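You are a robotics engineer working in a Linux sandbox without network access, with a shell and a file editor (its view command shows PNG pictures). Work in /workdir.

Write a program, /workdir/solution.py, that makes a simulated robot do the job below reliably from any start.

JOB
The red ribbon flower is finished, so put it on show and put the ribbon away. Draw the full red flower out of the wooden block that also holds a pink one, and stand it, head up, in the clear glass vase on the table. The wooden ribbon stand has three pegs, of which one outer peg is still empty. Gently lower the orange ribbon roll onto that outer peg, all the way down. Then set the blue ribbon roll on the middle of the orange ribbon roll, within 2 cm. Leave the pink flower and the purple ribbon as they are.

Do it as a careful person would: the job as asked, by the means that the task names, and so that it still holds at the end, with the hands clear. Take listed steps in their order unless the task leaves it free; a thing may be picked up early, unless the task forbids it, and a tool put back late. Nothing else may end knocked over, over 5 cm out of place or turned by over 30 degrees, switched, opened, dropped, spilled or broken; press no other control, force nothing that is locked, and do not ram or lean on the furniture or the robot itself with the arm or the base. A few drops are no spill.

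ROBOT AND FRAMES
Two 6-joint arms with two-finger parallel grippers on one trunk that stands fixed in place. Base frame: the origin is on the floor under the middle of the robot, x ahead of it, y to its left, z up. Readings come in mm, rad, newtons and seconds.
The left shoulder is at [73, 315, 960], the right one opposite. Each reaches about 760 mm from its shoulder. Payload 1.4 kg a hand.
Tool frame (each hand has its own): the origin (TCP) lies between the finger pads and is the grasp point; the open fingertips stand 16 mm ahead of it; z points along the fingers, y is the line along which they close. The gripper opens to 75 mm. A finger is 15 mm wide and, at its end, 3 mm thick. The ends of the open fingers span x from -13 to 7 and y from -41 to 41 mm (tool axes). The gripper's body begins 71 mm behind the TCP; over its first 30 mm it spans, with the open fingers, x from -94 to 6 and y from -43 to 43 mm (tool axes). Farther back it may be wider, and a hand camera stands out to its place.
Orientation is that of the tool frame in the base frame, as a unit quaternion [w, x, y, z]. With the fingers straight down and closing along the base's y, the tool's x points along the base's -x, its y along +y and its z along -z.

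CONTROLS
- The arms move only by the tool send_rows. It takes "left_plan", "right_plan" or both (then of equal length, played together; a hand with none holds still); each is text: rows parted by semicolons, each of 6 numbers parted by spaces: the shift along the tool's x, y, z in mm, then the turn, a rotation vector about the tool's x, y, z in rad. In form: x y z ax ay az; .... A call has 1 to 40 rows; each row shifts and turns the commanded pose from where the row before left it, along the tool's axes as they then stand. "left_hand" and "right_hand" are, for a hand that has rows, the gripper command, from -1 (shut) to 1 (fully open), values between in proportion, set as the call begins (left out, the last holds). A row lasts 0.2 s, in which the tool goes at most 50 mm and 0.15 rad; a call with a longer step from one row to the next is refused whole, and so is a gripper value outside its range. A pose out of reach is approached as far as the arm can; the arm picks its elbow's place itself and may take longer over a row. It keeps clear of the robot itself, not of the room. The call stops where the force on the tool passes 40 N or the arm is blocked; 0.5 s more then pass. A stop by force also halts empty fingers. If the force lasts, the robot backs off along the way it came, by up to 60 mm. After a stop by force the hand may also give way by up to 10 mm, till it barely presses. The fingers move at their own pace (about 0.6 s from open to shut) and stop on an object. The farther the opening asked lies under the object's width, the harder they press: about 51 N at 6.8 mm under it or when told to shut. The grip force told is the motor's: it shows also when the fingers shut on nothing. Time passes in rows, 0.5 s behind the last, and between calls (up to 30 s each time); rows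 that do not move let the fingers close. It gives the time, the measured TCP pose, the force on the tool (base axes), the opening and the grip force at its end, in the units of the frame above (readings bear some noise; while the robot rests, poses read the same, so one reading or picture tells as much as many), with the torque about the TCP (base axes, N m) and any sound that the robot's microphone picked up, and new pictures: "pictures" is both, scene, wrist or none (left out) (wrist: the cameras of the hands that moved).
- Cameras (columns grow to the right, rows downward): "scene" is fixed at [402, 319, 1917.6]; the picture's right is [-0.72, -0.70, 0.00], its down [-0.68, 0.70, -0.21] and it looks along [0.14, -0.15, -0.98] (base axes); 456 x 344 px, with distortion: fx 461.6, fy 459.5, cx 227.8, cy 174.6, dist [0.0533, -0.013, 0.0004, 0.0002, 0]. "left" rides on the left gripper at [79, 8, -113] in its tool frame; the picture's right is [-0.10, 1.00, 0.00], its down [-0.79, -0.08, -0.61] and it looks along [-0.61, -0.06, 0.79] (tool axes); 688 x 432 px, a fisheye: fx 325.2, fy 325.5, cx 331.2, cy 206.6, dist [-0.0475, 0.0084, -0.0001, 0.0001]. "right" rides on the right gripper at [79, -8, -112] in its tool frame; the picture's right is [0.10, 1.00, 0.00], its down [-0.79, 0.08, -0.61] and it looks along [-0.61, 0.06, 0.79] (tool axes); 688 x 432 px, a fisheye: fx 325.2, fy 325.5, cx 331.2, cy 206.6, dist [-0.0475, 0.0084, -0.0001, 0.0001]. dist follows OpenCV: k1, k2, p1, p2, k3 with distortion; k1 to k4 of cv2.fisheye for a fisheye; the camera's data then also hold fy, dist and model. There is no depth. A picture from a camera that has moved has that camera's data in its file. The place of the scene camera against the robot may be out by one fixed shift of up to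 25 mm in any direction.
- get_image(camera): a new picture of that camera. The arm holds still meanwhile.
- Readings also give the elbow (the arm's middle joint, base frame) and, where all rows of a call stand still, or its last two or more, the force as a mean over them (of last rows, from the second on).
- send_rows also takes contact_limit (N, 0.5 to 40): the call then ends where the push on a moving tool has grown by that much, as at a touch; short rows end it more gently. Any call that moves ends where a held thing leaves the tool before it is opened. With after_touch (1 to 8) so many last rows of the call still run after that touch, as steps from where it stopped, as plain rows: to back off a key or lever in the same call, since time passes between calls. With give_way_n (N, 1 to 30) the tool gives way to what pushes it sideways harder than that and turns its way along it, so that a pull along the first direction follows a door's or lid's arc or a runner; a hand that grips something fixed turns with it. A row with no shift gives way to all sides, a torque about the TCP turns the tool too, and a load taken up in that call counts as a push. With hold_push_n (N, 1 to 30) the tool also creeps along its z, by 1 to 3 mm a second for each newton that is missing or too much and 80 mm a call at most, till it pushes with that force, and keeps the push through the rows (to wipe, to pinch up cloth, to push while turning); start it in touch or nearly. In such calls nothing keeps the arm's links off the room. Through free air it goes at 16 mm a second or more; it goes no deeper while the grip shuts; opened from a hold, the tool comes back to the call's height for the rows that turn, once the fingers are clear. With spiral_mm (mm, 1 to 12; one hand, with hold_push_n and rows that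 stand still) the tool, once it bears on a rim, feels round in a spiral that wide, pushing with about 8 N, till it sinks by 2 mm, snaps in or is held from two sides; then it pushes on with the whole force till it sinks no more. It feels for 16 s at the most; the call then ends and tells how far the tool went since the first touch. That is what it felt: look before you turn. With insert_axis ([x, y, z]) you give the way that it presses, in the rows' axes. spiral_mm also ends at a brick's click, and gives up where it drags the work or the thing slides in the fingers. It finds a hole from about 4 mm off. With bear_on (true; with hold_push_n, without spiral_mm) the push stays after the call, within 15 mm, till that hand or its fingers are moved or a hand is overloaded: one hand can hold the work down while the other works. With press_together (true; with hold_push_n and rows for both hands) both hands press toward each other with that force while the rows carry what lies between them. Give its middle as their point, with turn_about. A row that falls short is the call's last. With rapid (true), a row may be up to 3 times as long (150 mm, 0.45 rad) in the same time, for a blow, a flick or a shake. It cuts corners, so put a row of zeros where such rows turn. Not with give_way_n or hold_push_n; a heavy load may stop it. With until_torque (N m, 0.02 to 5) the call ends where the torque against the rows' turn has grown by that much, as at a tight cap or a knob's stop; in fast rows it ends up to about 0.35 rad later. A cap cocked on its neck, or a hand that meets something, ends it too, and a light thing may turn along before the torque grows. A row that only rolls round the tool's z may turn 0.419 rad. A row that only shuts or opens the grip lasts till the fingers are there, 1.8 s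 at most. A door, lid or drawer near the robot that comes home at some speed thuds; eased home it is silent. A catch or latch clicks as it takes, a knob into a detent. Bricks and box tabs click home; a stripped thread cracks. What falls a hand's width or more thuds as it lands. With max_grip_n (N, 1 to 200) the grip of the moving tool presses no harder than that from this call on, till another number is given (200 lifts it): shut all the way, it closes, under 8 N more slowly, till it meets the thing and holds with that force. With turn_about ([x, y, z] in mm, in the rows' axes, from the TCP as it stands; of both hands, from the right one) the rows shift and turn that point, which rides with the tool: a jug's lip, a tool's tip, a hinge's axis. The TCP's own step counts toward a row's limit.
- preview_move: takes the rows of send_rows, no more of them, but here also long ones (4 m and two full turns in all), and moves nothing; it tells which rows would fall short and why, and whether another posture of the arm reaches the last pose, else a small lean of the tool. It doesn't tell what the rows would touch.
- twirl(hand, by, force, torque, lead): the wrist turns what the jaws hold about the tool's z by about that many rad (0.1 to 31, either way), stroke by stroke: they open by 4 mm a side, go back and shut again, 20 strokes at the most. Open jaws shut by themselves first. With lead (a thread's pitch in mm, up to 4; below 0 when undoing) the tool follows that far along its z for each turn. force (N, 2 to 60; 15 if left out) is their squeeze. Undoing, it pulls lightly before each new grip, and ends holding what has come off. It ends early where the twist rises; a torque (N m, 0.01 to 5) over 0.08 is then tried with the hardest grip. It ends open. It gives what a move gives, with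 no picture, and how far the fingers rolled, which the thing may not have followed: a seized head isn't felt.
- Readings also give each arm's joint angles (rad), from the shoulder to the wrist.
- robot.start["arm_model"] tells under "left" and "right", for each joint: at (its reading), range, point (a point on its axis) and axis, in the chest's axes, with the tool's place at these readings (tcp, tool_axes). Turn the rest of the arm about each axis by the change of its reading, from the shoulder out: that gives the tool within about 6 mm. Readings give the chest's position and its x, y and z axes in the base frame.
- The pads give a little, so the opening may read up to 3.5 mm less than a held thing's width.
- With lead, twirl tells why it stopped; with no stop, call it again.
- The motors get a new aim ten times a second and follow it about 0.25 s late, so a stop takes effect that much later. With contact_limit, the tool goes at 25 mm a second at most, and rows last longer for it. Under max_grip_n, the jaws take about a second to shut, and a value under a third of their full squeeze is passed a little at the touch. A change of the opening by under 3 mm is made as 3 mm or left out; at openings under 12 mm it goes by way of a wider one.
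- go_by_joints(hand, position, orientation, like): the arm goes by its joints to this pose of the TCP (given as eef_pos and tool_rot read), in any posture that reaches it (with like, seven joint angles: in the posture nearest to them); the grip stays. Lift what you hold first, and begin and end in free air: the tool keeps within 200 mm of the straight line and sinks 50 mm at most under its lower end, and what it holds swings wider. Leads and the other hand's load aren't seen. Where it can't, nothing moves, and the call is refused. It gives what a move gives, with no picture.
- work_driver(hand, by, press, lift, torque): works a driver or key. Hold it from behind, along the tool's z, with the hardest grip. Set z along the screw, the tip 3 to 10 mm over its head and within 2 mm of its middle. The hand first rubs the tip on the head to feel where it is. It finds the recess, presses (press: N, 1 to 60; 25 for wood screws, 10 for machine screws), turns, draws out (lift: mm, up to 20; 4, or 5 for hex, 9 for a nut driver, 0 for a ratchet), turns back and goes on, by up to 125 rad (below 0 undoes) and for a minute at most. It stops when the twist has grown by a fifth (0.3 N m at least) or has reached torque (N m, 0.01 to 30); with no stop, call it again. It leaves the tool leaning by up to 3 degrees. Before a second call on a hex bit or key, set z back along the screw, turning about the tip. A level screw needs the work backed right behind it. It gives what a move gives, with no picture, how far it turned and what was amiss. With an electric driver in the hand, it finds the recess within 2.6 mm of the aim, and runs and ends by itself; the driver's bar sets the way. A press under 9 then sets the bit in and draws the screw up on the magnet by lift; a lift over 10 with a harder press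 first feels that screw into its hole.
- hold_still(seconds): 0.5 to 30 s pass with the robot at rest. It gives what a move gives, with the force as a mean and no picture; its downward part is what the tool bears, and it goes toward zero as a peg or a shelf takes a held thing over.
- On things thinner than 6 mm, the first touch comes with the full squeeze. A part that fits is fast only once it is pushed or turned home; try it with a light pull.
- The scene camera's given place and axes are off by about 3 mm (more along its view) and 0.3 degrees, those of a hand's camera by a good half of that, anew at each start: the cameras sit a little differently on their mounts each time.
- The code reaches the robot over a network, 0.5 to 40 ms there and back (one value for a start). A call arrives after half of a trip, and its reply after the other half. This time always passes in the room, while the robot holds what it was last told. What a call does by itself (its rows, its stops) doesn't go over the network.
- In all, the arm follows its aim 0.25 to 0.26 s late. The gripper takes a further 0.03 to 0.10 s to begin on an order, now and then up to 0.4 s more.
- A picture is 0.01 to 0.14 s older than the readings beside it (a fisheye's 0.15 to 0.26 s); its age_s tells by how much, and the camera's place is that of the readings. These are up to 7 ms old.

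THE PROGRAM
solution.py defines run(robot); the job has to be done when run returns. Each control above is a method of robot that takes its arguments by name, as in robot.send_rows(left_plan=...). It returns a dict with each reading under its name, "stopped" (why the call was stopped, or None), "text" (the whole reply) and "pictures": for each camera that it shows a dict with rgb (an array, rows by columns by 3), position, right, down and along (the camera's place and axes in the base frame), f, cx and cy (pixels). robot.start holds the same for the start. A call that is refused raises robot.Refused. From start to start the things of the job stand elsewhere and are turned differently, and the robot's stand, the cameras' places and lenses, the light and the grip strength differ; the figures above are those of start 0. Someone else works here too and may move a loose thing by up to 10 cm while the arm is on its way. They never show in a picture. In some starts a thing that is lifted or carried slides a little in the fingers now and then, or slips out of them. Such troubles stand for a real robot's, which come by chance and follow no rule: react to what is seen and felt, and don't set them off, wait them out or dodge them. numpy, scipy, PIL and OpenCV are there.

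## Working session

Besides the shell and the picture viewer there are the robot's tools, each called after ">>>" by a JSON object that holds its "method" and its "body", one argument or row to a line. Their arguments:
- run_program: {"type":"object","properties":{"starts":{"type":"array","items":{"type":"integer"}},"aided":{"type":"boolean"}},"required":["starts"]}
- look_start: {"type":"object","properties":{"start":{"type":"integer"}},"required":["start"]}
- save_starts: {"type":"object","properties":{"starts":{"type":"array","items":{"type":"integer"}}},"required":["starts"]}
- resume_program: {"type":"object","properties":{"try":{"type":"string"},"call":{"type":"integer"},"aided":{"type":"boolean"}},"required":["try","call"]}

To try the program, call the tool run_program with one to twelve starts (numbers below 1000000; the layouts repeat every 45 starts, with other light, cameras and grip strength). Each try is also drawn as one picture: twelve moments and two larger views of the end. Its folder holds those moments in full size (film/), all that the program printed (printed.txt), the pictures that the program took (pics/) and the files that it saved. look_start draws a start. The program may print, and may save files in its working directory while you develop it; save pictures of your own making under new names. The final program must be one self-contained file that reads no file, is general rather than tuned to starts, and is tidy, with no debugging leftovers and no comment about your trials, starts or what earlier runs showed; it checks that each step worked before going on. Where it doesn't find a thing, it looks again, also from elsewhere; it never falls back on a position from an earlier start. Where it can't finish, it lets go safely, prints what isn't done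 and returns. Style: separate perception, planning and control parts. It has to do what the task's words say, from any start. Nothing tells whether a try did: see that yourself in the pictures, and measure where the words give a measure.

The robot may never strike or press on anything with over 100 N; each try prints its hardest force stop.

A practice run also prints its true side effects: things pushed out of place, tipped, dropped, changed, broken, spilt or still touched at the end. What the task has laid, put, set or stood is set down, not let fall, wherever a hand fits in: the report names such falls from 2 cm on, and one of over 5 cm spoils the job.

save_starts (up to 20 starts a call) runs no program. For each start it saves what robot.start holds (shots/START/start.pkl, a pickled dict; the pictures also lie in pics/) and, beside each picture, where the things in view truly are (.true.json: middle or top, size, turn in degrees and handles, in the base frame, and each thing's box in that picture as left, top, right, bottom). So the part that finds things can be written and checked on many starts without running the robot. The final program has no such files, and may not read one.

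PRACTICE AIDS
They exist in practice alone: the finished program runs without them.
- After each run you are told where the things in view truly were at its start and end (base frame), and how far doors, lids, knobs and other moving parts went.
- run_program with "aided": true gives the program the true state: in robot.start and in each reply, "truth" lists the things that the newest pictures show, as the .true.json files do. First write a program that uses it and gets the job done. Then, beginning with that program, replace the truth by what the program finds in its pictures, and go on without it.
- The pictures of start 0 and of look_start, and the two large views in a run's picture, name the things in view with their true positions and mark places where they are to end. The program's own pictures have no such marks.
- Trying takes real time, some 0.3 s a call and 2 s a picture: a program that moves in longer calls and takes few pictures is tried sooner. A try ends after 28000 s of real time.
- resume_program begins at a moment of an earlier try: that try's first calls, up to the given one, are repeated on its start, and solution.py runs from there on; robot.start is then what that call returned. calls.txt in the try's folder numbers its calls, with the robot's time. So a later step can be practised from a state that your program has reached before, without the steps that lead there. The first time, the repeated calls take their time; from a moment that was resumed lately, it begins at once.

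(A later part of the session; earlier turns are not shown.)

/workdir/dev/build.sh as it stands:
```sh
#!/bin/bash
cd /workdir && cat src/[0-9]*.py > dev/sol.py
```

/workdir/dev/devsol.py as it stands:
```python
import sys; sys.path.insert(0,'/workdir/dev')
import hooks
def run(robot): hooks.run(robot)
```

View /workdir/view/a.png

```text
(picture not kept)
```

View /workdir/view/b.png

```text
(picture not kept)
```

```bash
cd /workdir && cat src/20_plan.py src/22_tasks.py
```

```text
# ----------------------------------------------------------------------------
# Planning: the arms' reach, the room round them, and paths
# ----------------------------------------------------------------------------

# The arm's six joints are yaw, shoulder, elbow, and the wrist's pitch, swing and roll.
SHOULDERS = {"left": np.array([60.0, 300.0, 960.0]), "right": np.array([60.0, -300.0, 960.0])}
SHOULDER_AHEAD, UPPER_ARM, FOREARM, FOREARM_BEND, WRIST_LINK = 20.0, 264.0, 252.2, 0.240, 74.0
# How far the wrist's pitch joint gets from the shoulder, and how much of that an offset of the elbow takes away.
LONGEST_SPAN, SPAN_PER_RAD = 509.0, 43.0
WRIST_IN_TOOL = np.array([-44.0, 0.0, -166.4])
JOINT_LOW = np.array([-1.9, -0.9, -1.53, -1.53, -1.53, -2.05])
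JOINT_HIGH = np.array([1.9, 2.05, 1.2, 1.53, 1.53, 2.05])
HOME_ANGLES = np.radians([0, 26.7, 3.3, 59.7, 0, 0])
FULL_OPENING = 75.0
# The room that the robot keeps for its trunk: up to this x and this z, in two steps.
TRUNK_STEPS = ((172.0, 862.0), (115.0, 960.0))

# Balls that fill the gripper: x, y, z in the tool's frame and the radius.  A finger's y counts from its pad.
FINGER_BALLS = np.array([[-2, 2, 6, 10], [-11, 5, -20, 18], [-14, 11, -52, 20],
                         [-45, 10, -55, 20], [-76, 10, -64, 20]], float)
HAND_BALLS = np.array([[-44, 0, -88, 50], [-44, 0, -135, 31], [-44, 0, -166, 34],
                       [10, 0, -115, 16], [45, 0, -115, 16], [79, 0, -115, 23]], float)
NO_LOAD = np.zeros((0, 4))

# The offsets tell how far the true angles of the six joints lie from those that the motors read.
Arm = namedtuple("Arm", "shoulder offsets")
# An upright prism: a rectangle with its corners rounded by radius, between two heights over the table.
Prism = namedtuple("Prism", "pose half radius low high")


def tool_axes(azimuth, tilt):
    """The tool with its fingers closing level, leaning by tilt from straight down towards the azimuth."""
    ahead = heading(azimuth)
    z, y = np.sin(tilt) * ahead - np.cos(tilt) * UP, np.cross(UP, ahead)
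    return np.stack([np.cross(y, z), y, z], -1)


def bearing(arm, point):
    return np.arctan2(*(point - arm.shoulder)[1::-1])


def obstacles(things, without=()):
    """The prisms that the things take up."""
    def post(at, radius, low, high):
        return Prism(Pose(at, np.eye(3)), np.zeros(2), radius, low, high)

    prisms, head = [], FOOT_HEIGHT + STEM_LENGTH
    for name, place in things.items():
        if name in without:
            continue
        if name == "stand":
            prisms.append(Prism(place, STAND_HALF, 0, 0, STAND_HEIGHT))
            prisms += [post(peg_foot(place, k), PEG_RADIUS, 0, PEG_TOP) for k in (0, 1)]
            prisms += [] if "peg" in without else [post(peg_foot(place), PEG_RADIUS, 0, PEG_TOP)]
        elif name == "block":
            prisms.append(Prism(place, BLOCK_HALF, 0, 0, BLOCK_HEIGHT))
        elif name == "vase":
            prisms.append(post(place, VASE_RADIUS + 2, 0, VASE_HEIGHT))
        elif name in ("red", "pink"):
            prisms += [post(place, 5, 0, head), post(place, 0.7 * HEAD_RADIUS, head, head + HEAD_HEIGHT),
                       post(place, HEAD_RADIUS, head + 0.4 * HEAD_HEIGHT, head + HEAD_HEIGHT)]
        else:
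            prisms.append(post(place, 33, 0, ROLL_HEIGHT + (STAND_HEIGHT if name == "purple" else 0)))
    return prisms


def solve_arm(arm, poses):
    """For each pose: the joint angles, the elbow, the wrist's pitch joint, and how far the arm could still stretch."""
    wrist = poses.at + poses.axes @ WRIST_IN_TOOL - arm.shoulder
    yaw = np.arctan2(wrist[:, 1], wrist[:, 0])
    out = heading(yaw)
    x, y, z = (np.einsum("nij,nj->ni", np.stack([out, np.cross(UP, out), out * 0 + UP], 1), poses.axes[..., k])
               for k in range(3))
    pitch = np.arctan2(-z[:, 2], z[:, 0])
    ahead = np.hypot(wrist[:, 0], wrist[:, 1]) - SHOULDER_AHEAD - WRIST_LINK * np.cos(pitch)
    rise = wrist[:, 2] + WRIST_LINK * np.sin(pitch)
    span = np.hypot(ahead, rise)

    def corner(a, b, opposite):
        return np.arccos(np.clip((a * a + b * b - opposite * opposite) / (2 * a * b), -1, 1))

    shoulder = np.pi / 2 - np.arctan2(rise, ahead) - corner(UPPER_ARM, span, FOREARM)
    elbow = np.pi / 2 + FOREARM_BEND - corner(UPPER_ARM, FOREARM, span)
    angles = np.column_stack([yaw, shoulder, elbow, pitch - shoulder - elbow, np.arcsin(np.clip(z[:, 1], -1, 1)),
                              np.arctan2(x[:, 1], y[:, 1])])

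    def in_room(ahead, rise):
        return arm.shoulder + out * (SHOULDER_AHEAD + ahead)[:, None] + UP * rise[:, None]

    return (angles, in_room(UPPER_ARM * np.sin(shoulder), UPPER_ARM * np.cos(shoulder)), in_room(ahead, rise),
            LONGEST_SPAN - span - SPAN_PER_RAD * arm.offsets[2])


def tool_pose(arm, angles):
    """The tool's pose at these joint angles."""
    yaw, shoulder, elbow, wrist, swing, roll = angles
    slopes = np.array([0, shoulder - np.pi / 2, shoulder + elbow - FOREARM_BEND, shoulder + elbow + wrist])
    links = np.array([SHOULDER_AHEAD, UPPER_ARM, FOREARM, WRIST_LINK])
    axes = turn(UP * yaw) @ Rotation.from_euler("YZX", [slopes[3], swing, roll]).as_matrix() @ tool_axes(0.0, np.pi / 2)
    return Pose(arm.shoulder + heading(yaw) * (links @ np.cos(slopes)) - UP * (links @ np.sin(slopes))
                - axes @ WRIST_IN_TOOL, axes)


def offset_arm(side, offsets):
    """The arm whose joints are out by these angles.  It is set up so that its tool's place is right at home."""
    plain = Arm(SHOULDERS[side], np.zeros(6))
    shift = tool_pose(plain, HOME_ANGLES).at - tool_pose(plain, HOME_ANGLES + offsets).at
    return Arm(plain.shoulder + shift, offsets)


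def same_readings(pose, arm, other):
    """Where the other arm's tool is when its motors read as those of this arm do at this pose."""
    angles = solve_arm(arm, Pose(pose.at[None], pose.axes[None]))[0][0]
    return carried(relative(pose, tool_pose(arm, angles)), tool_pose(other, angles - arm.offsets + other.offsets))


def within_reach(arm, poses):
    """The poses, with the tool laid a little flatter where the arm could not stretch so far otherwise."""
    right = unit(np.cross(poses.at - arm.shoulder, UP))
    for _ in range(3):
        short = np.clip(1.5 - solve_arm(arm, poses)[3], 0, 8)
        poses = Pose(poses.at, turn(right * short[:, None] / 200) @ poses.axes)
    return poses


def room(arm, poses, prisms, opening=FULL_OPENING, load=NO_LOAD):
    """For each pose: the least gap between the arm and the things, and the leeway that its joints have left, in mm."""
    angles, elbow, wrist, stretch = solve_arm(arm, poses)
    angles = angles - arm.offsets
    leeway = np.minimum(np.minimum(angles - JOINT_LOW, JOINT_HIGH - angles).min(1) * 200, stretch * 1.5)
    fingers = FINGER_BALLS + [0, opening / 2, 0, 0]
    balls = np.vstack([fingers, fingers * [1, -1, 1, 1], load, HAND_BALLS])
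    centres = poses.at[:, None] + balls[:, :3] @ poses.axes.transpose(0, 2, 1)
    forearm = wrist[:, None] + np.linspace(0, 0.6, 5)[:, None] * (elbow - wrist)[:, None]
    centres = np.hstack([centres, (centres[:, -4:-3] + wrist[:, None]) / 2, forearm])
    radii = np.r_[balls[:, 3], [34, 35, 31, 31, 31, 31]]
    may_go_low = 22.0 * (np.arange(len(radii)) < len(balls) - len(HAND_BALLS))
    gaps = centres[..., 2] - radii - TABLE_Z + may_go_low
    for front, top in TRUNK_STEPS:
        trunk = np.hypot(np.maximum(centres[..., 0] - front, 0), np.maximum(centres[..., 2] - top, 0)) - radii
        gaps[:, :len(balls)] = np.minimum(gaps, trunk)[:, :len(balls)]
    for pose, half, radius, low, high in prisms:
        aside = np.linalg.norm(np.maximum(np.abs((centres - pose.at) @ pose.axes[:, :2]) - half, 0), axis=-1) - radius
        above = np.abs(centres[..., 2] - TABLE_Z - (low + high) / 2) - (high - low) / 2
        outside = np.hypot(np.maximum(aside, 0), np.maximum(above, 0)) + np.minimum(np.maximum(aside, above), 0)
        gaps = np.minimum(gaps, outside - radii + may_go_low * (high <= STAND_HEIGHT))
    return gaps.min(1), leeway


def station(point, azimuth, tilt, back=0.0, up=0.0, swerve=0.0):
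    """The tool's pose so far back from the point and above it; with a swerve, it comes in on a curve."""
    return Pose(point - heading(azimuth - 2 * swerve) * back + UP * up, tool_axes(azimuth + swerve, tilt))


def best_azimuth(arm, point, tilt, stations, prisms, opening=FULL_OPENING, load=NO_LOAD, dislike=None):
    """The merit and the azimuth from which the tool has most room at all these stations: back, up and swerve."""
    direct = bearing(arm, point)
    azimuths = direct + np.radians(np.arange(-111, 112, 3))
    rooms = [room(arm, station(point, azimuths, tilt, *each), prisms, opening, load) for each in stations]
    least = np.min(rooms, (0, 1))
    merit = 30 * np.tanh(least / 30) + np.minimum(least, 0) - 2 * (azimuths - direct) ** 2
    if dislike is not None:
        merit -= dislike(azimuths)
    return merit.max(), azimuths[np.argmax(merit)]


def spaced(poses_at, step):
    """A path, without its first pose, cut into pieces no longer than step."""
    at, axes = poses_at(np.linspace(0, 1, 9)[:, None])
    shifts = np.linalg.norm(np.diff(at, axis=0), axis=1)
    turns = np.linalg.norm(turn_vector(axes[:-1].transpose(0, 2, 1) @ axes[1:]), axis=1)
    count = int(8 * max(shifts.max() / step, turns.max() / (0.0025 * step + 0.02))) + 1
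    return poses_at(np.arange(1, count + 1)[:, None] / count)


def straight(start, goal, step):
    by = turn_vector(start.axes.T @ goal.axes)
    return spaced(lambda share: Pose(start.at + (goal.at - start.at) * share, start.axes @ turn(by * share)), step)


def joined(paths):
    return Pose(*(np.concatenate(part) for part in zip(*paths)))


def to_polar(arm, pose):
    """The wrist's bearing, distance from the shoulder and height, and the tool's axes against the arm's plane."""
    wrist = pose.at + pose.axes @ WRIST_IN_TOOL
    yaw = bearing(arm, wrist)
    return np.array([yaw, level_distance(wrist, arm.shoulder), wrist[2]]), turn(-UP * yaw) @ pose.axes


def from_polar(arm, wrist, axes):
    axes = turn(UP * wrist[..., :1]) @ axes
    at = at_height(arm.shoulder, 0) + heading(wrist[..., 0]) * wrist[..., 1:2] + UP * wrist[..., 2:]
    return Pose(at - axes @ WRIST_IN_TOOL, axes)


def sweep(arm, start, goal, step):
    """The path on which the wrist describes an arc about the shoulder."""
    (first, first_axes), (last, last_axes) = to_polar(arm, start), to_polar(arm, goal)
    by = turn_vector(first_axes.T @ last_axes)
    return spaced(lambda share: from_polar(arm, first + (last - first) * share, first_axes @ turn(by * share)), step)


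def first_safe(options):
    """The first option whose risk, which it begins with, is nil; else the one with the least."""
    best = (np.inf,)
    for option in options:
        if option[0] < best[0]:
            best = option
        if best[0] == 0:
            break
    return best


def route(arm, start, goal, prisms, step, opening=FULL_OPENING, load=NO_LOAD):
    """The lowest path from start to goal that keeps well clear of the things: up, across and down."""
    ends = Pose(np.array([start.at, goal.at]), np.array([start.axes, goal.axes]))
    end_gaps, end_leeway = room(arm, ends, prisms, opening, load)
    if end_gaps[1] < -15:
        raise Trouble("there is no room for the arm where it is to go")

    def risk(a, b):
        path = sweep(arm, a, b, 12)
        gaps, leeway = room(arm, path, prisms, opening, load)
        wanted = np.minimum((end_gaps - 2 + 0.25 * np.linalg.norm(path.at[:, None] - ends.at, axis=-1)).min(1), 35)
        return max(0, (wanted - gaps - 2 * np.minimum(gaps - min(end_gaps.min(), 3), 0)).max(),
                   3 * (min(end_leeway.min() - 2, 8) - leeway.min()))

    def above(end, z):
        if z <= end.at[2]:
            return 0, end
        wrist, axes = to_polar(arm, end)
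        vias = (from_polar(arm, wrist + [yaw, out, z - end.at[2] - 150 * tip], turn([0, -tip, 0]) @ axes)
                for tip, out, yaw in product((0, 0.35, 0.7), (0, -30, 30, -60, -110, -160), (0, -0.15, 0.15)))
        return first_safe((risk(end, via), via) for via in vias)

    def across(z):
        (going_up, first), (coming_down, last) = above(start, z), above(goal, z)
        return max(going_up, risk(first, last), coming_down), first, last

    least, first, last = first_safe(across(z) for z in (0, 850, 900, 950, 1000, 1050, 1100, 1150, 1200))
    if least > 45:
        raise Trouble("there is no free way for the arm")
    return joined(sweep(arm, a, b, step) for a, b in ((start, first), (first, last), (last, goal)) if a is not b)


# ----------------------------------------------------------------------------
# Planning: how to take and to bring each thing
# ----------------------------------------------------------------------------

# The stem is taken so far above its foot and so far ahead of the TCP, where the fingers stay clear of the petals.
STEM_GRIP, STEM_AHEAD, STEM_OPENING = 123.0, 3.0, 50.0
STEM_APPROACH = 75.0
STEM_DRAW = 60.0
VASE_LEAN = np.radians(11)
VASE_AHEAD, VASE_HOVER = 4.0, STEM_GRIP + 30
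# A roll is taken near the fingertips, where the camera sees its top: so far above its underside and behind its axis.
ROLL_GRIP, ROLL_AHEAD = 25.5, 6.0
HOVER = 24.0
# A thing that is looked at lies so far from the tool's z, between the fingers and the camera's own axis.
CAMERA_IN_TOOL = np.array([79.0, 0.0, -112.5])
LOOK_ABOVE_TOOL = np.radians(18)

Plan = namedtuple("Plan", "merit azimuth tilt swerve", defaults=(0.0,))


def flower_load():
    """Balls that fill the flower in the fingers, in the tool's frame."""
    head = STEM_LENGTH - STEM_GRIP + HEAD_HEIGHT / 2
    stem = [[down, 0, STEM_AHEAD, 12] for down in np.linspace(20, STEM_GRIP - 10, 5)]
    return np.array(stem + [[-head, 0, STEM_AHEAD, HEAD_RADIUS]])


def roll_load(tilt):
    """Balls that fill a roll in the fingers, in the tool's frame."""
    ring = heading(np.linspace(0, 2 * np.pi, 8, endpoint=False)) * 20 + [ROLL_AHEAD, 0, ROLL_HEIGHT / 2 - ROLL_GRIP]
    return np.column_stack([ring @ tool_axes(0.0, tilt), np.full(len(ring), 14)])


def shut_fingertips(name):
    """Balls that fill the fingertips when they hold this roll, in the tool's frame."""
    return np.array([[-2, side * (ROLLS[name].radius + 2), 6, 8] for side in (-1, 1)])


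def plan_look(arm, target, distance, dips, azimuth, prisms, load=NO_LOAD):
    """A pose near this azimuth from which the camera looks down at the target, clear of the fingers."""
    options = []
    for rank, dip in enumerate(np.radians(dips)):
        tilt = np.pi / 2 - dip - LOOK_ABOVE_TOOL
        camera = tool_axes(0.0, tilt) @ CAMERA_IN_TOOL
        back, up = distance * np.cos(dip) + camera[0], distance * np.sin(dip) - camera[2]
        merit, best = best_azimuth(arm, target, tilt, [(back, up)], prisms, load=load,
                                   dislike=lambda azimuths: 8 * (azimuths - azimuth) ** 2)
        options.append((merit - 2 * rank, station(target, best, tilt, back, up)))
    merit, pose = max(options, key=lambda option: option[0])
    if merit < -15:
        raise Trouble("the hand's camera cannot be brought into place")
    return pose


def plan_stem_grip(arm, things):
    point, prisms, plans = things["red"] + UP * (FOOT_HEIGHT + STEM_GRIP), obstacles(things, ["red"]), []
    for tilt, swerve in product(np.radians([93, 90, 87]), np.radians([0, -10, 10])):
        stations = [(STEM_APPROACH * share + STEM_AHEAD, 0, swerve * share) for share in (1, 0.5, 0)]
        merit, azimuth = best_azimuth(arm, point, tilt, stations + [(STEM_AHEAD, STEM_DRAW)], prisms, STEM_OPENING)
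        plans.append(Plan(merit - 15 * abs(swerve) + 50 * (tilt - np.pi / 2), azimuth, tilt, swerve))
    return max(plans)


def plan_vase_entry(arm, tilt, things):
    """The flower will lean away from the hand, which should be away from the pink flower too."""
    def crowding(azimuths):
        heads = things["vase"] + heading(azimuths) * 70
        return 0.5 * np.maximum(2 * HEAD_RADIUS + 20 - np.linalg.norm(heads - things["pink"], axis=1), 0)

    stations = [(-VASE_AHEAD, up) for up in (VASE_HOVER, VASE_HOVER / 2, 0)] + [(30, 10), (70, 20)]
    prisms = obstacles(things, ["red", "vase"])
    point = things["vase"] + UP * VASE_HEIGHT
    return Plan(*best_azimuth(arm, point, tilt, stations, prisms, STEM_OPENING, dislike=crowding), tilt)


def plan_flower(arms, things):
    """The side whose arm has most room both at the block and at the vase."""
    merits = {}
    for side, arm in arms.items():
        grip = plan_stem_grip(arm, things)
        merits[side] = min(grip.merit, plan_vase_entry(arm, grip.tilt - VASE_LEAN, things).merit)
    side = max(merits, key=merits.get)
    if merits[side] < -20:
        raise Trouble("neither arm reaches both the flower and the vase")
    return side


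def plan_roll_grip(arm, tilt, name, things, roll=None, barred=()):
    """If the roll's pose is known, no finger should come down on its loose end, nor from near a barred azimuth."""
    def dislike(azimuths):
        if roll is None:
            return 0
        fingers = np.degrees(azimuths + np.pi / 2 - np.arctan2(*roll.axes[1::-1, 0])) % 180
        on_loose_end = np.interp(fingers, (0, kind.end_arc + 10, kind.end_arc + 28), (0, 1.2 * kind.end_gap, 0))
        return on_loose_end + sum(40 * np.exp(-((azimuths - each) / 0.4) ** 2) for each in barred)

    kind, point, prisms = ROLLS[name], things[name] + UP * ROLL_GRIP, obstacles(things, [name])
    stations = [(ROLL_AHEAD, 0), (ROLL_AHEAD, 25), (ROLL_AHEAD + 12, 50)]
    merit, azimuth = best_azimuth(arm, point, tilt, stations, prisms, load=shut_fingertips(name), dislike=dislike)
    if roll is not None:
        grip = station(point, np.array([azimuth]), tilt, ROLL_AHEAD)
        if room(arm, grip, prisms, 2 * kind.radius)[0][0] < -6:
            raise Trouble(f"there is no room for the fingers round the {name} roll")
    return Plan(merit, azimuth, tilt)


def plan_threading(arm, tilt, name, things):
    """The other pegs should be in the camera's sight, and not behind the roll."""
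    foot, row = peg_foot(things["stand"]), things["stand"].axes[:, 0]
    point = foot + UP * (ROLL_GRIP + (ROLL_HEIGHT if name == "blue" else 0))
    top = TABLE_Z + PEG_TOP + ROLL_GRIP + HOVER / 2 - point[2]
    stations = [(ROLL_AHEAD, top), (ROLL_AHEAD, top / 2), (ROLL_AHEAD, 0), (ROLL_AHEAD + 35, 30)]
    return Plan(*best_azimuth(arm, point, tilt, stations, obstacles(things, [name, "peg", "orange"]),
                              dislike=lambda azimuths: 12 * (heading(azimuths) @ row - 0.35) ** 2), tilt)


def plan_roll(arms, name, things):
    """The side and the tilt for a roll; the less tilt, the better the camera sees its hole."""
    options = []
    for (side, arm), degrees in product(arms.items(), [*range(32, 44, 2), *range(44, 58)]):
        tilt = np.radians(degrees)
        merit = min(plan_roll_grip(arm, tilt, name, things).merit, plan_threading(arm, tilt, name, things).merit)
        options.append((merit - np.interp(degrees, (32, 42, 46, 58), (0, 3, 8, 62)), merit, side, tilt))
    _, merit, side, tilt = max(options)
    if merit < -30:
        raise Trouble(f"neither arm reaches both the {name} roll and the peg")
    return side, tilt


def plan_lay_down(arm, things):
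    """The tool's pose that lays the flower on the roomiest of the spots between the things."""
    places, tilt = [position(place) for place in things.values()], np.radians(12)
    spots = [at_height(a + (b - a) * share, TABLE_Z + 32) for a, b in combinations(places, 2) for share in (0.35, 0.65)]
    stations, prisms = [(0, 0), (0, 50)], obstacles(things)
    options = [(best_azimuth(arm, spot, tilt, stations, prisms, load=flower_load()), spot) for spot in spots]
    (_, azimuth), spot = max(options, key=lambda option: option[0])
    return station(spot, azimuth, tilt)
```

```bash
cd /workdir && cat src/30_control.py; cat dev/hooks.py; cat dev/lg.sh
```

```text
# ----------------------------------------------------------------------------
# Control: one arm, its gripper and its camera
# ----------------------------------------------------------------------------

ROWS_PER_CALL = 36
STILL_ROW = "0 0 0 0 0 0"
# Speeds, in mm a row.
TRAVEL, CAREFUL, SLOW = 36.0, 14.0, 5.0
HOP_HEIGHT = 20.0

# How far the joints' offsets may be out at first, and how far they seem to drift between two pictures.
OFFSET_SPREAD = np.diag(np.radians([1.0, 1.0, 1.0, 3.5, 3.5, 3.5]) ** 2)
OFFSET_DRIFT = np.diag(np.radians([0.15, 0.2, 0.2, 0.3, 0.3, 0.3]) ** 2)


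class Hand:
    """An arm.  Its soft joints trail the commanded pose, and the true tool lies a little off the read one."""

    def __init__(self, robot, side):
        self.robot, self.side, self.reply = robot, side, robot.start
        self.read_arm = offset_arm(side, np.zeros(6))
        self.arm, self.spread = self.read_arm, OFFSET_SPREAD
        self.command = self._read_pose()
        self.opening = FULL_OPENING
        self.holding, self.load = None, NO_LOAD

    def _read_pose(self):
        w, x, y, z = self.reply[self.side + "_tool_rot"]
        return Pose(np.array(self.reply[self.side + "_eef_pos"], float), Rotation.from_quat([x, y, z, w]).as_matrix())

    @property
    def pose(self):
        """Where the tool truly is."""
        return same_readings(self._read_pose(), self.read_arm, self.arm)

    @property
    def aim(self):
        """Where the tool would be if it did not trail its command."""
        return same_readings(self.command, self.read_arm, self.arm)

    @property
    def lag(self):
        """How far the tool stands over its commanded height."""
        return self.pose.at[2] - self.aim.at[2]

    @property
    def width(self):
        return self.reply[self.side + "_gripper_width"]

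    def _row(self, pose):
        """The row that brings the command to this pose, rounded as the robot rounds it."""
        step = relative(same_readings(pose, self.arm, self.read_arm), self.command)
        shift, by = np.round(step.at, 1), np.round(turn_vector(step.axes), 3)
        self.command = carried(Pose(shift, turn(by)), self.command)
        return " ".join(f"{value:.3f}" for value in (*shift, *by))

    def _send(self, poses, still, **options):
        """A row for each pose and so many still ones; False if the arm stopped short."""
        rows, commands = [], [self.command]
        for pose in poses:
            rows.append(self._row(pose))
            commands.append(self.command)
        try:
            self.reply = self.robot.send_rows(**{self.side + "_plan": ";".join(rows + [STILL_ROW] * still)}, **options)
        except self.robot.Refused as refusal:
            self.command = commands[0]
            raise Trouble(f"the {self.side} arm refused a move: {refusal}") from refusal
        read, out_of_reach = self._read_pose(), "out of reach" in self.reply["text"]
        if out_of_reach:
            self.command = read
        elif self.reply["stopped"]:
            on_the_way = [Pose(*pose) for ends in zip(commands, commands[1:]) for pose in zip(*straight(*ends, 0.5))]
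            self.command = min(commands + on_the_way, key=lambda command: np.linalg.norm(command.at - read.at))
        return not (self.reply["stopped"] or out_of_reach)

    def follow(self, path, **options):
        """Command these poses, a row each; False if the arm stopped short."""
        poses = [Pose(*pose) for pose in zip(*within_reach(self.arm, path))]
        return all(self._send(poses[first:first + ROWS_PER_CALL], first + ROWS_PER_CALL >= len(poses), **options)
                   for first in range(0, len(poses), ROWS_PER_CALL))

    def nudge(self, shift, by=np.zeros(3), step=CAREFUL, **options):
        """Shift and turn the command, in the base's axes."""
        return self.follow(straight(self.aim, Pose(self.aim.at + shift, turn(by) @ self.aim.axes), step), **options)

    def hop(self, shift, by):
        """Nudge by way of a loop from above, which leaves the joints' friction the same each time."""
        start, axes = self.aim, turn(by) @ self.aim.axes
        top = start.at + shift + UP * HOP_HEIGHT
        aside = top + heading(bearing(self.arm, top) + 0.75 * np.pi) * 12
        corners = [start] + [Pose(at, axes) for at in (at_height(start.at, top[2]), aside, top, start.at + shift)]
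        return self.follow(joined(straight(*ends, step) for ends, step in zip(zip(corners, corners[1:]), (7, 5, 4, 3))))

    def settle(self, goal, tolerance, **options):
        """Lead the command on till the tool itself is at the goal; its height may be out by twice as much."""
        for gain in (1, 0.9, 0.7, 0.7, 0.6, 0.6, 0.5, 0.5, 0.5):
            shift, by = goal.at - self.pose.at, turn_vector(goal.axes @ self.pose.axes.T)
            if np.linalg.norm(shift * [1, 1, 0.5]) < tolerance and np.linalg.norm(by) < 0.015 * tolerance:
                return True
            if not self.nudge(gain * shift, gain * by, **options):
                break
        return False

    def touch_down(self, z):
        """Go down from well above to this height, or till the tool stays behind because its load has come to rest."""
        self.nudge(UP * (z + 15 - self.pose.at[2]), step=SLOW)
        free_lag = self.lag
        for _ in range(12):
            if self.pose.at[2] < z + 1 or self.lag > free_lag + 6 or not self.nudge(-UP * 3, step=2):
                return

    def grip(self, opening, force=200):
        self.opening = opening
        self._send([], 5, max_grip_n=force, **{self.side + "_hand": 2 * opening / FULL_OPENING - 1})

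    def release(self, opening):
        self.grip(opening)
        self.holding, self.load = None, NO_LOAD

    def look(self):
        """A new picture, with its camera where it truly is."""
        view = View(self.robot.get_image(camera=self.side)["pictures"][self.side])
        view.origin, view.axes = carried(relative(Pose(view.origin, view.axes), self._read_pose()), self.pose)
        return view

    def forget_offsets(self):
        self.arm, self.spread = self.read_arm, OFFSET_SPREAD

    def level(self, view, seen, doubt, facing=None):
        """Learn the joints' offsets from a thing that stands upright on the table; the view and the thing follow.

        doubt tells how far the picture may be out in the thing's lean, and facing where its x axis is known to point.
        """
        before, read, first = self.pose, self._read_pose(), self.arm.offsets
        if facing is not None and facing @ seen.axes[:, 0] < np.cos(0.17):
            facing = None

        def misses(offsets):
            thing = carried(relative(seen, before), same_readings(read, self.read_arm, offset_arm(self.side, offsets)))
            turned = 0 if facing is None else np.cross(facing, thing.axes[:, 0])[2]
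            return np.r_[thing.axes[:2, 2] / doubt, (thing.at[2] - TABLE_Z) / 3, turned / 0.012]

        offsets, spread = first, self.spread + OFFSET_DRIFT
        for _ in range(2):
            miss = misses(offsets)
            slopes = np.stack([misses(offsets + step) - miss for step in np.eye(6) * 1e-4], 1) * 1e4
            gain = spread @ slopes.T @ np.linalg.inv(slopes @ spread @ slopes.T + np.eye(len(miss)))
            offsets = first - gain @ (miss + slopes @ (first - offsets))
        self.arm, self.spread = offset_arm(self.side, offsets), spread - gain @ slopes @ spread
        view.origin, view.axes = carried(relative(Pose(view.origin, view.axes), before), self.pose)
        return carried(relative(seen, before), self.pose)


import sol,numpy as np,traceback
from wrap import Logged
np.set_printoptions(precision=1,suppress=True,linewidth=200)
def install(say):
    D=np.degrees
    def show(x):
        if isinstance(x,sol.Fit): return 'at %s lean %s yaw %.0f sup %.2f'%(x.at,D(x.axes[:2,2]),D(np.arctan2(*x.axes[1::-1,0])),x.support)
        if isinstance(x,sol.Pose): return '%s yaw %.0f'%(x.at,D(np.arctan2(*x.axes[1::-1,0])))
        if isinstance(x,dict): return ' '.join(k+show(v) for k,v in x.items())
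        return str(x)
    def wrap(o,n,pre=False):
        f=getattr(o,n)
        def g(*a,**k):
            if pre: say('==',n,*[x for x in a if isinstance(x,(str,tuple)) and not isinstance(x,sol.Pose)])
            r=f(*a,**k)
            if not pre: say(n,show(r))
            return r
        setattr(o,n,g)
    for n in 'survey fit_near fit_held_roll fit_roll find_stem find_glass find_head_over_vase rests_on_peg plan_flower plan_roll'.split(): wrap(sol,n)
    for n in 'draw_flower locate_rim stand_flower locate_stand pick_roll'.split(): wrap(sol,n,True)
    for n in 'come_over_peg line_up slide_down lift_off'.split(): wrap(sol.Threading,n,True)
    m=sol.Threading.measure
    def measure(s,*a):
        r=m(s,*a);sh,by=s.errors();say('M h %.1f'%(s.height-sol.PEG_TOP),'shift',sh[:2],'by',D(by)[:2],'lag',s.hand.pose.at-s.hand.aim.at,'held',s.held.at);return r
    sol.Threading.measure=measure
    lv=sol.Hand.level
    def level(s,*a):
        r=lv(s,*a);say('offs',D(s.arm.offsets));return r
    sol.Hand.level=level
    ti=sol.Trouble.__init__
    def init(s,*a): say('TROUBLE',*a);Exception.__init__(s,*a)
    sol.Trouble.__init__=init
def run(robot):
    r=Logged(robot);install(r.say);import faults;faults.install(sol,r);faults.install_moves(sol,r);sol.run(r)
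#!/bin/bash
# lg.sh run from_pattern nlines [skip]
sed -n "/$2/,\$p" /workdir/runs/$1/calls.log | grep -v -e IMG | tail -n +${4:-1} | head -$3 | cut -c1-${W:-140}
```

```bash
cd /workdir && cp -r src src_039 && cp solution.py dev/final_039.py && dev/build.sh && cp dev/devsol.py solution.py && cat dev/wrap.py
```

```text
import pickle,numpy as np
class Logged:
    def __init__(s,robot):
        s._r=robot;s.start=robot.start;s.Refused=robot.Refused;s.f=open('calls.log','w');s.p=open('calls.pkl','wb');s.n=0;pickle.dump(('start',{},s.start),s.p)
    def say(s,*a): print('   >',*a,file=s.f,flush=True)
    def __getattr__(s,name):
        def call(**k):
            r=getattr(s._r,name)(**k);s.n+=1;pickle.dump((name,k,r),s.p);s.p.flush();s.last=r
            h='left' if 'left_plan' in k or k.get('hand')=='left' else 'right'
            extra=[l[:260] for l in r['text'].split('\n') if l and not l.startswith(('left_','right_','time','chest','truth','left joints','right joints'))]
            if name=='get_image': print(s.n,'IMG',k['camera'],file=s.f,flush=True)
            else: print(s.n,h[0],len(k.get(h+'_plan','').split(';')),r.get(h+'_eef_pos'),'Fz',r.get(h+'_mean force',r.get(h+'_wrist_force'))[2],'w',r.get(h+'_gripper_width'),'t',r.get('time'),extra or '',file=s.f,flush=True)
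            return r
        return call
def load(d):
    out=[];f=open(d+'/calls.pkl','rb')
    while True:
        try: out.append(pickle.load(f))
        except (EOFError,pickle.UnpicklingError): return out
```

>>> {"method": "run_program", "body": {
  "starts": [9044,9026]
}}

```text
start 9044: the program ran to its end; ended at 231 s after 155 calls; force stops 0; side effects: vase was pushed out of place; picture: runs/040_start9044/film.png
truly, at the start (base frame, mm): finished flower middle [521.0, 330.0, 868.0], turned -90.0 degrees; glass vase middle [374.0, 117.0, 825.0], turned 108.0 degrees; ribbon roll middle [369.0, -228.0, 772.0], turned -132.0 degrees; third ribbon stand peg top [530.0, -115.0, 776.0], turned -90.0 degrees; ribbon roll middle [375.0, -1.0, 772.0], turned -146.0 degrees; ribbon end middle [388.0, -244.0, 773.0], its own corners [[357.0, -253.0, 760.0], [401.0, -215.0, 760.0], [401.0, -215.0, 785.0], [357.0, -253.0, 785.0]], 14% lying open; glued petal middle [355.0, 356.0, 954.0], its own corners [[365.0, 353.0, 949.0], [358.0, 368.0, 962.0], [343.0, 361.0, 962.0], [350.0, 346.0, 949.0]], 84% lying open; glued petal middle [383.0, 353.0, 955.0], its own corners [[386.0, 342.0, 951.0], [395.0, 355.0, 965.0], [382.0, 365.0, 964.0], [373.0, 352.0, 950.0]], 78% lying open; glued petal middle [366.0, 350.0, 966.0], its own corners [[374.0, 347.0, 959.0], [373.0, 353.0, 979.0], [357.0, 353.0, 978.0], [358.0, 346.0, 958.0]], 42% lying open; finished flower middle [371.0, 330.0, 868.0], turned -90.0 degrees; glued petal middle [339.0, 333.0, 954.0], its own corners [[346.0, 341.0, 949.0], [331.0, 343.0, 963.0], [329.0, 326.0, 962.0], [345.0, 324.0, 949.0]], 84% lying open; glued petal middle [346.0, 330.0, 965.0], its own corners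 [[350.0, 338.0, 958.0], [343.0, 338.0, 977.0], [343.0, 322.0, 977.0], [350.0, 322.0, 958.0]], 44% lying open; glued petal middle [386.0, 330.0, 967.0], its own corners [[383.0, 322.0, 959.0], [389.0, 322.0, 979.0], [388.0, 338.0, 979.0], [383.0, 338.0, 959.0]], 37% lying open; glued petal middle [395.0, 326.0, 956.0], its own corners [[387.0, 319.0, 950.0], [402.0, 317.0, 965.0], [404.0, 333.0, 966.0], [390.0, 335.0, 950.0]], 80% lying open; glued petal middle [351.0, 306.0, 954.0], its own corners [[348.0, 316.0, 948.0], [339.0, 304.0, 963.0], [353.0, 294.0, 963.0], [362.0, 308.0, 950.0]], 82% lying open; glued petal middle [365.0, 311.0, 966.0], its own corners [[357.0, 314.0, 958.0], [356.0, 308.0, 978.0], [372.0, 307.0, 979.0], [374.0, 313.0, 959.0]], 38% lying open
truly, at the end (base frame, mm): finished flower middle [527.0, 344.0, 870.0], turned -118.0 degrees; glass vase middle [423.0, 182.0, 825.0], turned 106.0 degrees; ribbon roll middle [531.0, -115.0, 788.0], turned -64.0 degrees; third ribbon stand peg top [530.0, -115.0, 776.0], turned -90.0 degrees; ribbon roll middle [530.0, -116.0, 813.0], turned -174.0 degrees; glued petal middle [366.0, 353.0, 956.0], its own corners [[376.0, 350.0, 951.0], [369.0, 363.0, 965.0], [354.0, 357.0, 964.0], [361.0, 343.0, 950.0]], 74% lying open; glued petal middle [350.0, 330.0, 954.0], its own corners [[357.0, 338.0, 949.0], [342.0, 339.0, 964.0], [340.0, 323.0, 962.0], [355.0, 322.0, 948.0]], 82% lying open; glued petal middle [377.0, 345.0, 967.0], its own corners [[386.0, 343.0, 959.0], [385.0, 347.0, 980.0], [369.0, 347.0, 979.0], [369.0, 343.0, 959.0]], 32% lying open; glued petal middle [358.0, 326.0, 965.0], its own corners [[361.0, 335.0, 958.0], [355.0, 333.0, 978.0], [354.0, 317.0, 976.0], [361.0, 318.0,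 956.0]], 44% lying open; glued petal middle [394.0, 348.0, 957.0], its own corners [[397.0, 339.0, 951.0], [406.0, 349.0, 966.0], [393.0, 359.0, 967.0], [384.0, 349.0, 951.0]], 73% lying open; glued petal middle [362.0, 303.0, 951.0], its own corners [[358.0, 314.0, 947.0], [350.0, 300.0, 960.0], [363.0, 290.0, 959.0], [373.0, 305.0, 947.0]], 83% lying open; glued petal middle [376.0, 307.0, 964.0], its own corners [[368.0, 311.0, 956.0], [367.0, 304.0, 976.0], [384.0, 303.0, 976.0], [385.0, 309.0, 956.0]], 44% lying open; glued petal middle [397.0, 325.0, 966.0], its own corners [[393.0, 318.0, 957.0], [400.0, 316.0, 977.0], [400.0, 332.0, 979.0], [394.0, 334.0, 959.0]], 38% lying open; finished flower middle [380.0, 335.0, 868.0], turned -91.0 degrees; glued petal middle [405.0, 322.0, 954.0], its own corners [[398.0, 316.0, 948.0], [412.0, 312.0, 963.0], [414.0, 328.0, 965.0], [401.0, 332.0, 949.0]], 76% lying open; glued petal middle [387.0, 300.0, 952.0], its own corners [[377.0, 304.0, 947.0], [382.0, 288.0, 959.0], [397.0, 294.0, 961.0], [393.0, 310.0, 948.0]], 84% lying open
Trouble: the flower has slipped out of the fingers
Trouble: the flower has slipped out of the fingers
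Trouble: the flower has slipped out of the fingers
Trouble: the flower has slipped out of the fingers
Not done: the red flower is not in the vase.

start 9026: the program ran to its end; ended at 266 s after 160 calls; force stops 0; side effects: none; picture: runs/040_start9026/film.png
truly, at the start (base frame, mm): finished flower middle [671.0, 380.0, 868.0], turned -90.0 degrees; glass vase middle [572.0, 154.0, 825.0], turned -28.0 degrees; ribbon roll middle [529.0, -185.0, 772.0], turned 151.0 degrees; third ribbon stand peg top [680.0, -65.0, 776.0], turned -90.0 degrees; ribbon roll middle [564.0, 27.0, 772.0], turned 167.0 degrees; ribbon end middle [518.0, -207.0, 773.0], its own corners [[502.0, -179.0, 760.0], [549.0, -214.0, 760.0], [549.0, -214.0, 785.0], [502.0, -179.0, 785.0]], 16% lying open; glued petal middle [505.0, 406.0, 954.0], its own corners [[515.0, 403.0, 949.0], [508.0, 418.0, 962.0], [493.0, 411.0, 962.0], [500.0, 396.0, 949.0]], 84% lying open; glued petal middle [489.0, 383.0, 954.0], its own corners [[496.0, 391.0, 949.0], [481.0, 393.0, 963.0], [479.0, 376.0, 962.0], [495.0, 374.0, 949.0]], 84% lying open; glued petal middle [496.0, 380.0, 965.0], its own corners [[500.0, 388.0, 958.0], [493.0, 388.0, 977.0], [493.0, 372.0, 977.0], [500.0, 372.0, 958.0]], 44% lying open; glued petal middle [516.0, 400.0, 966.0], its own corners [[524.0, 397.0, 959.0], [523.0, 403.0, 979.0], [507.0, 403.0, 978.0], [508.0, 396.0, 958.0]], 42% lying open; finished flower middle [521.0, 380.0, 868.0], turned -90.0 degrees; glued petal middle [533.0, 403.0, 955.0], its own corners [[536.0, 392.0, 951.0], [545.0, 405.0, 965.0], [532.0, 415.0, 964.0], [523.0, 402.0, 950.0]], 78% lying open; glued petal middle [501.0, 356.0, 954.0], its own corners [[498.0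, 366.0, 948.0], [489.0, 354.0, 963.0], [503.0, 344.0, 963.0], [512.0, 358.0, 950.0]], 82% lying open; glued petal middle [515.0, 361.0, 966.0], its own corners [[507.0, 364.0, 958.0], [506.0, 358.0, 978.0], [522.0, 357.0, 979.0], [524.0, 363.0, 959.0]], 38% lying open; glued petal middle [536.0, 380.0, 967.0], its own corners [[533.0, 372.0, 959.0], [539.0, 372.0, 979.0], [538.0, 388.0, 979.0], [533.0, 388.0, 959.0]], 37% lying open; glued petal middle [545.0, 376.0, 956.0], its own corners [[537.0, 369.0, 950.0], [552.0, 367.0, 965.0], [554.0, 383.0, 966.0], [540.0, 385.0, 950.0]], 80% lying open
truly, at the end (base frame, mm): finished flower middle [588.0, 154.0, 858.0], turned -55.0 degrees; glass vase middle [572.0, 154.0, 825.0], turned -28.0 degrees; ribbon roll middle [682.0, -66.0, 788.0], turned 112.0 degrees; third ribbon stand peg top [682.0, -65.0, 776.0], turned -90.0 degrees; ribbon roll middle [682.0, -65.0, 813.0], turned 154.0 degrees; glued petal middle [489.0, 383.0, 954.0], its own corners [[496.0, 391.0, 949.0], [481.0, 393.0, 963.0], [479.0, 376.0, 962.0], [495.0, 374.0, 949.0]], 84% lying open; glued petal middle [505.0, 406.0, 954.0], its own corners [[515.0, 403.0, 949.0], [508.0, 418.0, 962.0], [493.0, 411.0, 962.0], [500.0, 396.0, 949.0]], 85% lying open; glued petal middle [516.0, 400.0, 966.0], its own corners [[524.0, 397.0, 959.0], [523.0, 403.0, 979.0], [507.0, 403.0, 978.0], [508.0, 396.0, 958.0]], 42% lying open; glued petal middle [501.0, 356.0, 954.0], its own corners [[498.0, 366.0, 948.0], [489.0, 354.0, 963.0], [503.0, 344.0, 963.0], [512.0, 358.0, 950.0]], 82% lying open; glued petal middle [515.0, 361.0, 966.0], its own corners [[507.0, 364.0, 958.0], [506.0, 358.0, 978.0], [522.0, 357.0, 979.0], [524.0, 363.0, 959.0]], 38%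 lying open; glued petal middle [533.0, 403.0, 955.0], its own corners [[536.0, 392.0, 951.0], [545.0, 405.0, 965.0], [532.0, 415.0, 964.0], [523.0, 402.0, 950.0]], 78% lying open; glued petal middle [536.0, 380.0, 967.0], its own corners [[533.0, 372.0, 959.0], [539.0, 372.0, 979.0], [538.0, 388.0, 979.0], [533.0, 388.0, 959.0]], 37% lying open; glued petal middle [526.0, 354.0, 955.0], its own corners [[516.0, 357.0, 950.0], [521.0, 342.0, 964.0], [537.0, 348.0, 965.0], [532.0, 363.0, 951.0]], 81% lying open; finished flower middle [521.0, 380.0, 868.0], turned -90.0 degrees; glued petal middle [545.0, 376.0, 956.0], its own corners [[537.0, 369.0, 950.0], [552.0, 367.0, 965.0], [554.0, 383.0, 966.0], [540.0, 385.0, 950.0]], 80% lying open; flower stand middle [600.0, 380.0, 785.0], turned -90.0 degrees
```

```bash
cd /workdir && grep -v IMG runs/040_start9044/calls.log | cut -c1-230 | sed -n 8,90p
```

```text
8 r 5 [234.1, -481.0, 1015.9] Fz 1.79 w 74.8 t 15.1 
   > survey orange[ 364. -208.  760.] blue[368.  14. 760.] vase[366. 130. 760.] pink[360. 338. 760.] purple[520.  70. 760.] stand[521.4 -14.6 760. ] yaw 90 block[444. 338. 760.] yaw -0 red[506. 338. 760.]
   > plan_flower right
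   > == draw_flower
10 r 34 [455.2, 199.8, 904.2] Fz 1.1 w 74.8 t 24.9 
   > fit_near at [442.8 337.4 778.3] lean [ 1.1 -3. ] yaw 0 sup 1.00
   > offs [ 0.   0.3  0.2  2.  -2.1 -2.2]
   > find_stem (array([530. , 330.6, 815.5]), array([525.3, 332.1, 928.5]))
12 r 5 [454.8, 199.8, 904.0] Fz 1.35 w 49.6 t 27.3 
13 r 16 [470.5, 264.2, 913.5] Fz 1.3 w 49.6 t 31.1 
   > find_stem (array([530. , 330.6, 815.5]), array([526.1, 331.6, 928.6]))
15 r 5 [494.4, 298.9, 912.9] Fz 4.0 w 49.6 t 33.5 
16 r 2 [494.4, 299.2, 910.0] Fz 2.7 w 49.6 t 34.4 
   > find_stem (array([528.8, 331.4, 815.5]), array([525. , 332.3, 928.5]))
18 r 3 [507.3, 317.9, 903.1] Fz 2.5 w 49.6 t 36.0 
19 r 2 [507.4, 318.0, 903.3] Fz 0.1 w 49.6 t 36.9 
20 r 2 [507.3, 316.3, 901.6] Fz -1.1 w 49.6 t 37.8 
21 r 2 [506.4, 316.7, 901.1] Fz -0.5 w 49.6 t 38.8 
22 r 2 [506.4, 316.8, 902.2] Fz 0.0 w 49.6 t 39.7 
23 r 2 [506.3, 316.7, 901.8] Fz -2.4 w 49.6 t 40.6 
24 r 2 [506.2, 316.7, 901.8] Fz -2.7 w 49.6 t 41.6 
25 r 2 [506.2, 316.9, 903.5] Fz -0.5 w 49.6 t 42.5 
26 r 2 [506.4, 317.4, 905.3] Fz 0.7 w 49.6 t 43.5 
   > find_stem (array([528.5, 331.6, 815.5]), array([524.6, 332.5, 928.5]))
28 r 2 [512.2, 328.1, 930.7] Fz 0.2 w 49.6 t 44.6 
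29 r 3 [512.3, 328.5, 930.9] Fz 2.8 w 49.6 t 45.8 ['the right forearm leant on something, up to 4 N']
30 r 3 [512.9, 329.6, 932.0] Fz 6.4 w 49.6 t 46.9 ['the right forearm leant on something, up to 7 N']
31 r 3 [512.8, 329.7, 934.1] Fz 7.3 w 49.6 t 48.0 ['the right forearm leant on something, up to 9 N']
32 r 3 [513.4, 329.1, 934.7] Fz 7.6 w 49.6 t 49.2 ['the right forearm leant on something, up to 13 N']
33 r 3 [514.1, 329.4, 939.5] Fz 12.2 w 49.6 t 50.3 ['the right forearm leant on something, up to 17 N']
34 r 3 [515.5, 328.7, 962.7] Fz 4.4 w 49.6 t 52.0 ['the right forearm leant on something, up to 19 N', 'stops so far: 1', 'stopped in row 3 (right hand): the arm was blocked (forearm on something outside); the commanded pose is no
35 r 5 [508.3, 334.0, 953.2] Fz 2.5 w 1.6 t 53.7 ['stops so far: 1']
   > find_stem (array([530.9, 342. , 926.3]), array([536.4, 354.9, 873. ]))
37 r 16 [504.0, 319.7, 997.9] Fz -2.9 w 1.6 t 57.5 ['the right forearm leant on something, up to 6 N', 'stops so far: 1']
   > find_stem (array([527. , 326.5, 970.8]), array([534.1, 336.1, 917.1]))
   > == stand_flower
   > == locate_rim
39 r 29 [436.9, 226.4, 1200.3] Fz -2.4 w 1.6 t 60.5 ['right hand out of reach, approached as far as the arm can: row 7 (row 7: joint 4 at its end (1 is at the shoulder); short by 12.0 mm and 0.035 rad)', 'stops so far: 1']
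40 r 22 [335.7, 88.1, 999.9] Fz 3.5 w 1.6 t 65.5 ['stops so far: 1']
   > fit_near at [429.2 181.  758.4] lean [0.  0.2] yaw -0 sup 0.56
   > offs [ 0.1  0.3  0.1  1.8 -2.2 -2.1]
42 r 16 [428.0, 192.7, 1067.9] Fz 1.7 w 1.6 t 69.8 ['stops so far: 1']
43 r 3 [427.7, 194.3, 1054.8] Fz 1.6 w 1.6 t 70.9 ['stops so far: 1']
   > find_stem None
   > TROUBLE the flower has slipped out of the fingers
   > == stand_flower
   > == locate_rim
45 r 12 [376.3, 129.0, 1007.0] Fz 2.5 w 1.6 t 74.0 ['stops so far: 1']
   > fit_near at [431.9 180.8 758.1] lean [-0.3  0.6] yaw -0 sup 0.62
   > offs [ 0.1  0.3  0.1  1.7 -2.2 -2. ]
47 r 12 [430.7, 191.4, 1066.6] Fz 0.3 w 1.6 t 77.3 ['stops so far: 1']
48 r 3 [432.1, 195.5, 1051.7] Fz 0.4 w 1.6 t 78.4 ['stops so far: 1']
   > find_stem None
   > TROUBLE the flower has slipped out of the fingers
   > == stand_flower
   > == locate_rim
50 r 11 [378.6, 130.4, 1005.9] Fz 2.2 w 1.6 t 81.3 ['stops so far: 1']
   > fit_near at [431.5 184.7 759.1] lean [-0.7 -0.7] yaw -0 sup 0.63
   > offs [ 0.1  0.2  0.1  1.8 -2.1 -2. ]
52 r 12 [429.8, 191.4, 1066.1] Fz 2.7 w 1.6 t 84.7 ['stops so far: 1']
53 r 3 [430.8, 195.1, 1050.5] Fz 0.9 w 1.6 t 85.8 ['stops so far: 1']
   > find_stem None
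   > TROUBLE the flower has slipped out of the fingers
   > == stand_flower
   > == locate_rim
55 r 12 [379.7, 130.2, 1006.5] Fz 2.7 w 1.6 t 88.9 ['stops so far: 1']
   > fit_near at [430.9 181.6 758.9] lean [-0.4  0.4] yaw -0 sup 0.62
   > offs [ 0.1  0.2  0.1  1.7 -2.1 -1.9]
57 r 12 [428.6, 192.2, 1066.4] Fz 2.2 w 1.6 t 92.2 ['stops so far: 1']
58 r 3 [430.3, 194.2, 1049.0] Fz 0.9 w 1.6 t 93.3 ['stops so far: 1']
   > find_stem None
   > TROUBLE the flower has slipped out of the fingers
60 r 20 [375.1, -137.0, 853.4] Fz 0.9 w 1.6 t 98.3 ['stops so far: 1']
61 r 10 [376.2, -135.3, 807.9] Fz 2.0 w 1.6 t 100.9 ['stops so far: 1']
62 r 3 [376.5, -134.8, 804.8] Fz 1.8 w 1.6 t 102.0 ['stops so far: 1']
63 r 3 [377.0, -135.0, 803.1] Fz 1.0 w 1.6 t 103.2 ['stops so far: 1']
64 r 3 [376.0, -135.8, 800.0] Fz 1.6 w 1.6 t 104.3 ['stops so far: 1']
65 r 3 [376.1, -135.4, 795.6] Fz 1.4 w 1.6 t 105.4 ['stops so far: 1']
66 r 3 [376.3, -135.9, 792.9] Fz 1.8 w 1.6 t 106.5 ['stops so far: 1']
67 r 5 [375.5, -136.1, 791.5] Fz 1.05 w 75.2 t 108.5 ['stops so far: 1']
68 r 6 [371.7, -138.6, 844.4] Fz -2.9 w 75.2 t 110.2 ['stops so far: 1']
69 r 15 [231.2, -490.9, 1017.4] Fz -2.0 w 75.2 t 113.8 ['stops so far: 1']
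   > survey orange[ 378. -216.  760.] blue[382.   6. 760.] vase[428. 184. 760.] pink[384. 326. 760.] purple[534.  62. 760.] stand[533.4 -22.6 760. ] yaw 90 block[465.  346.3 760. ] yaw 2 red[534.  346.6 760. ]
```

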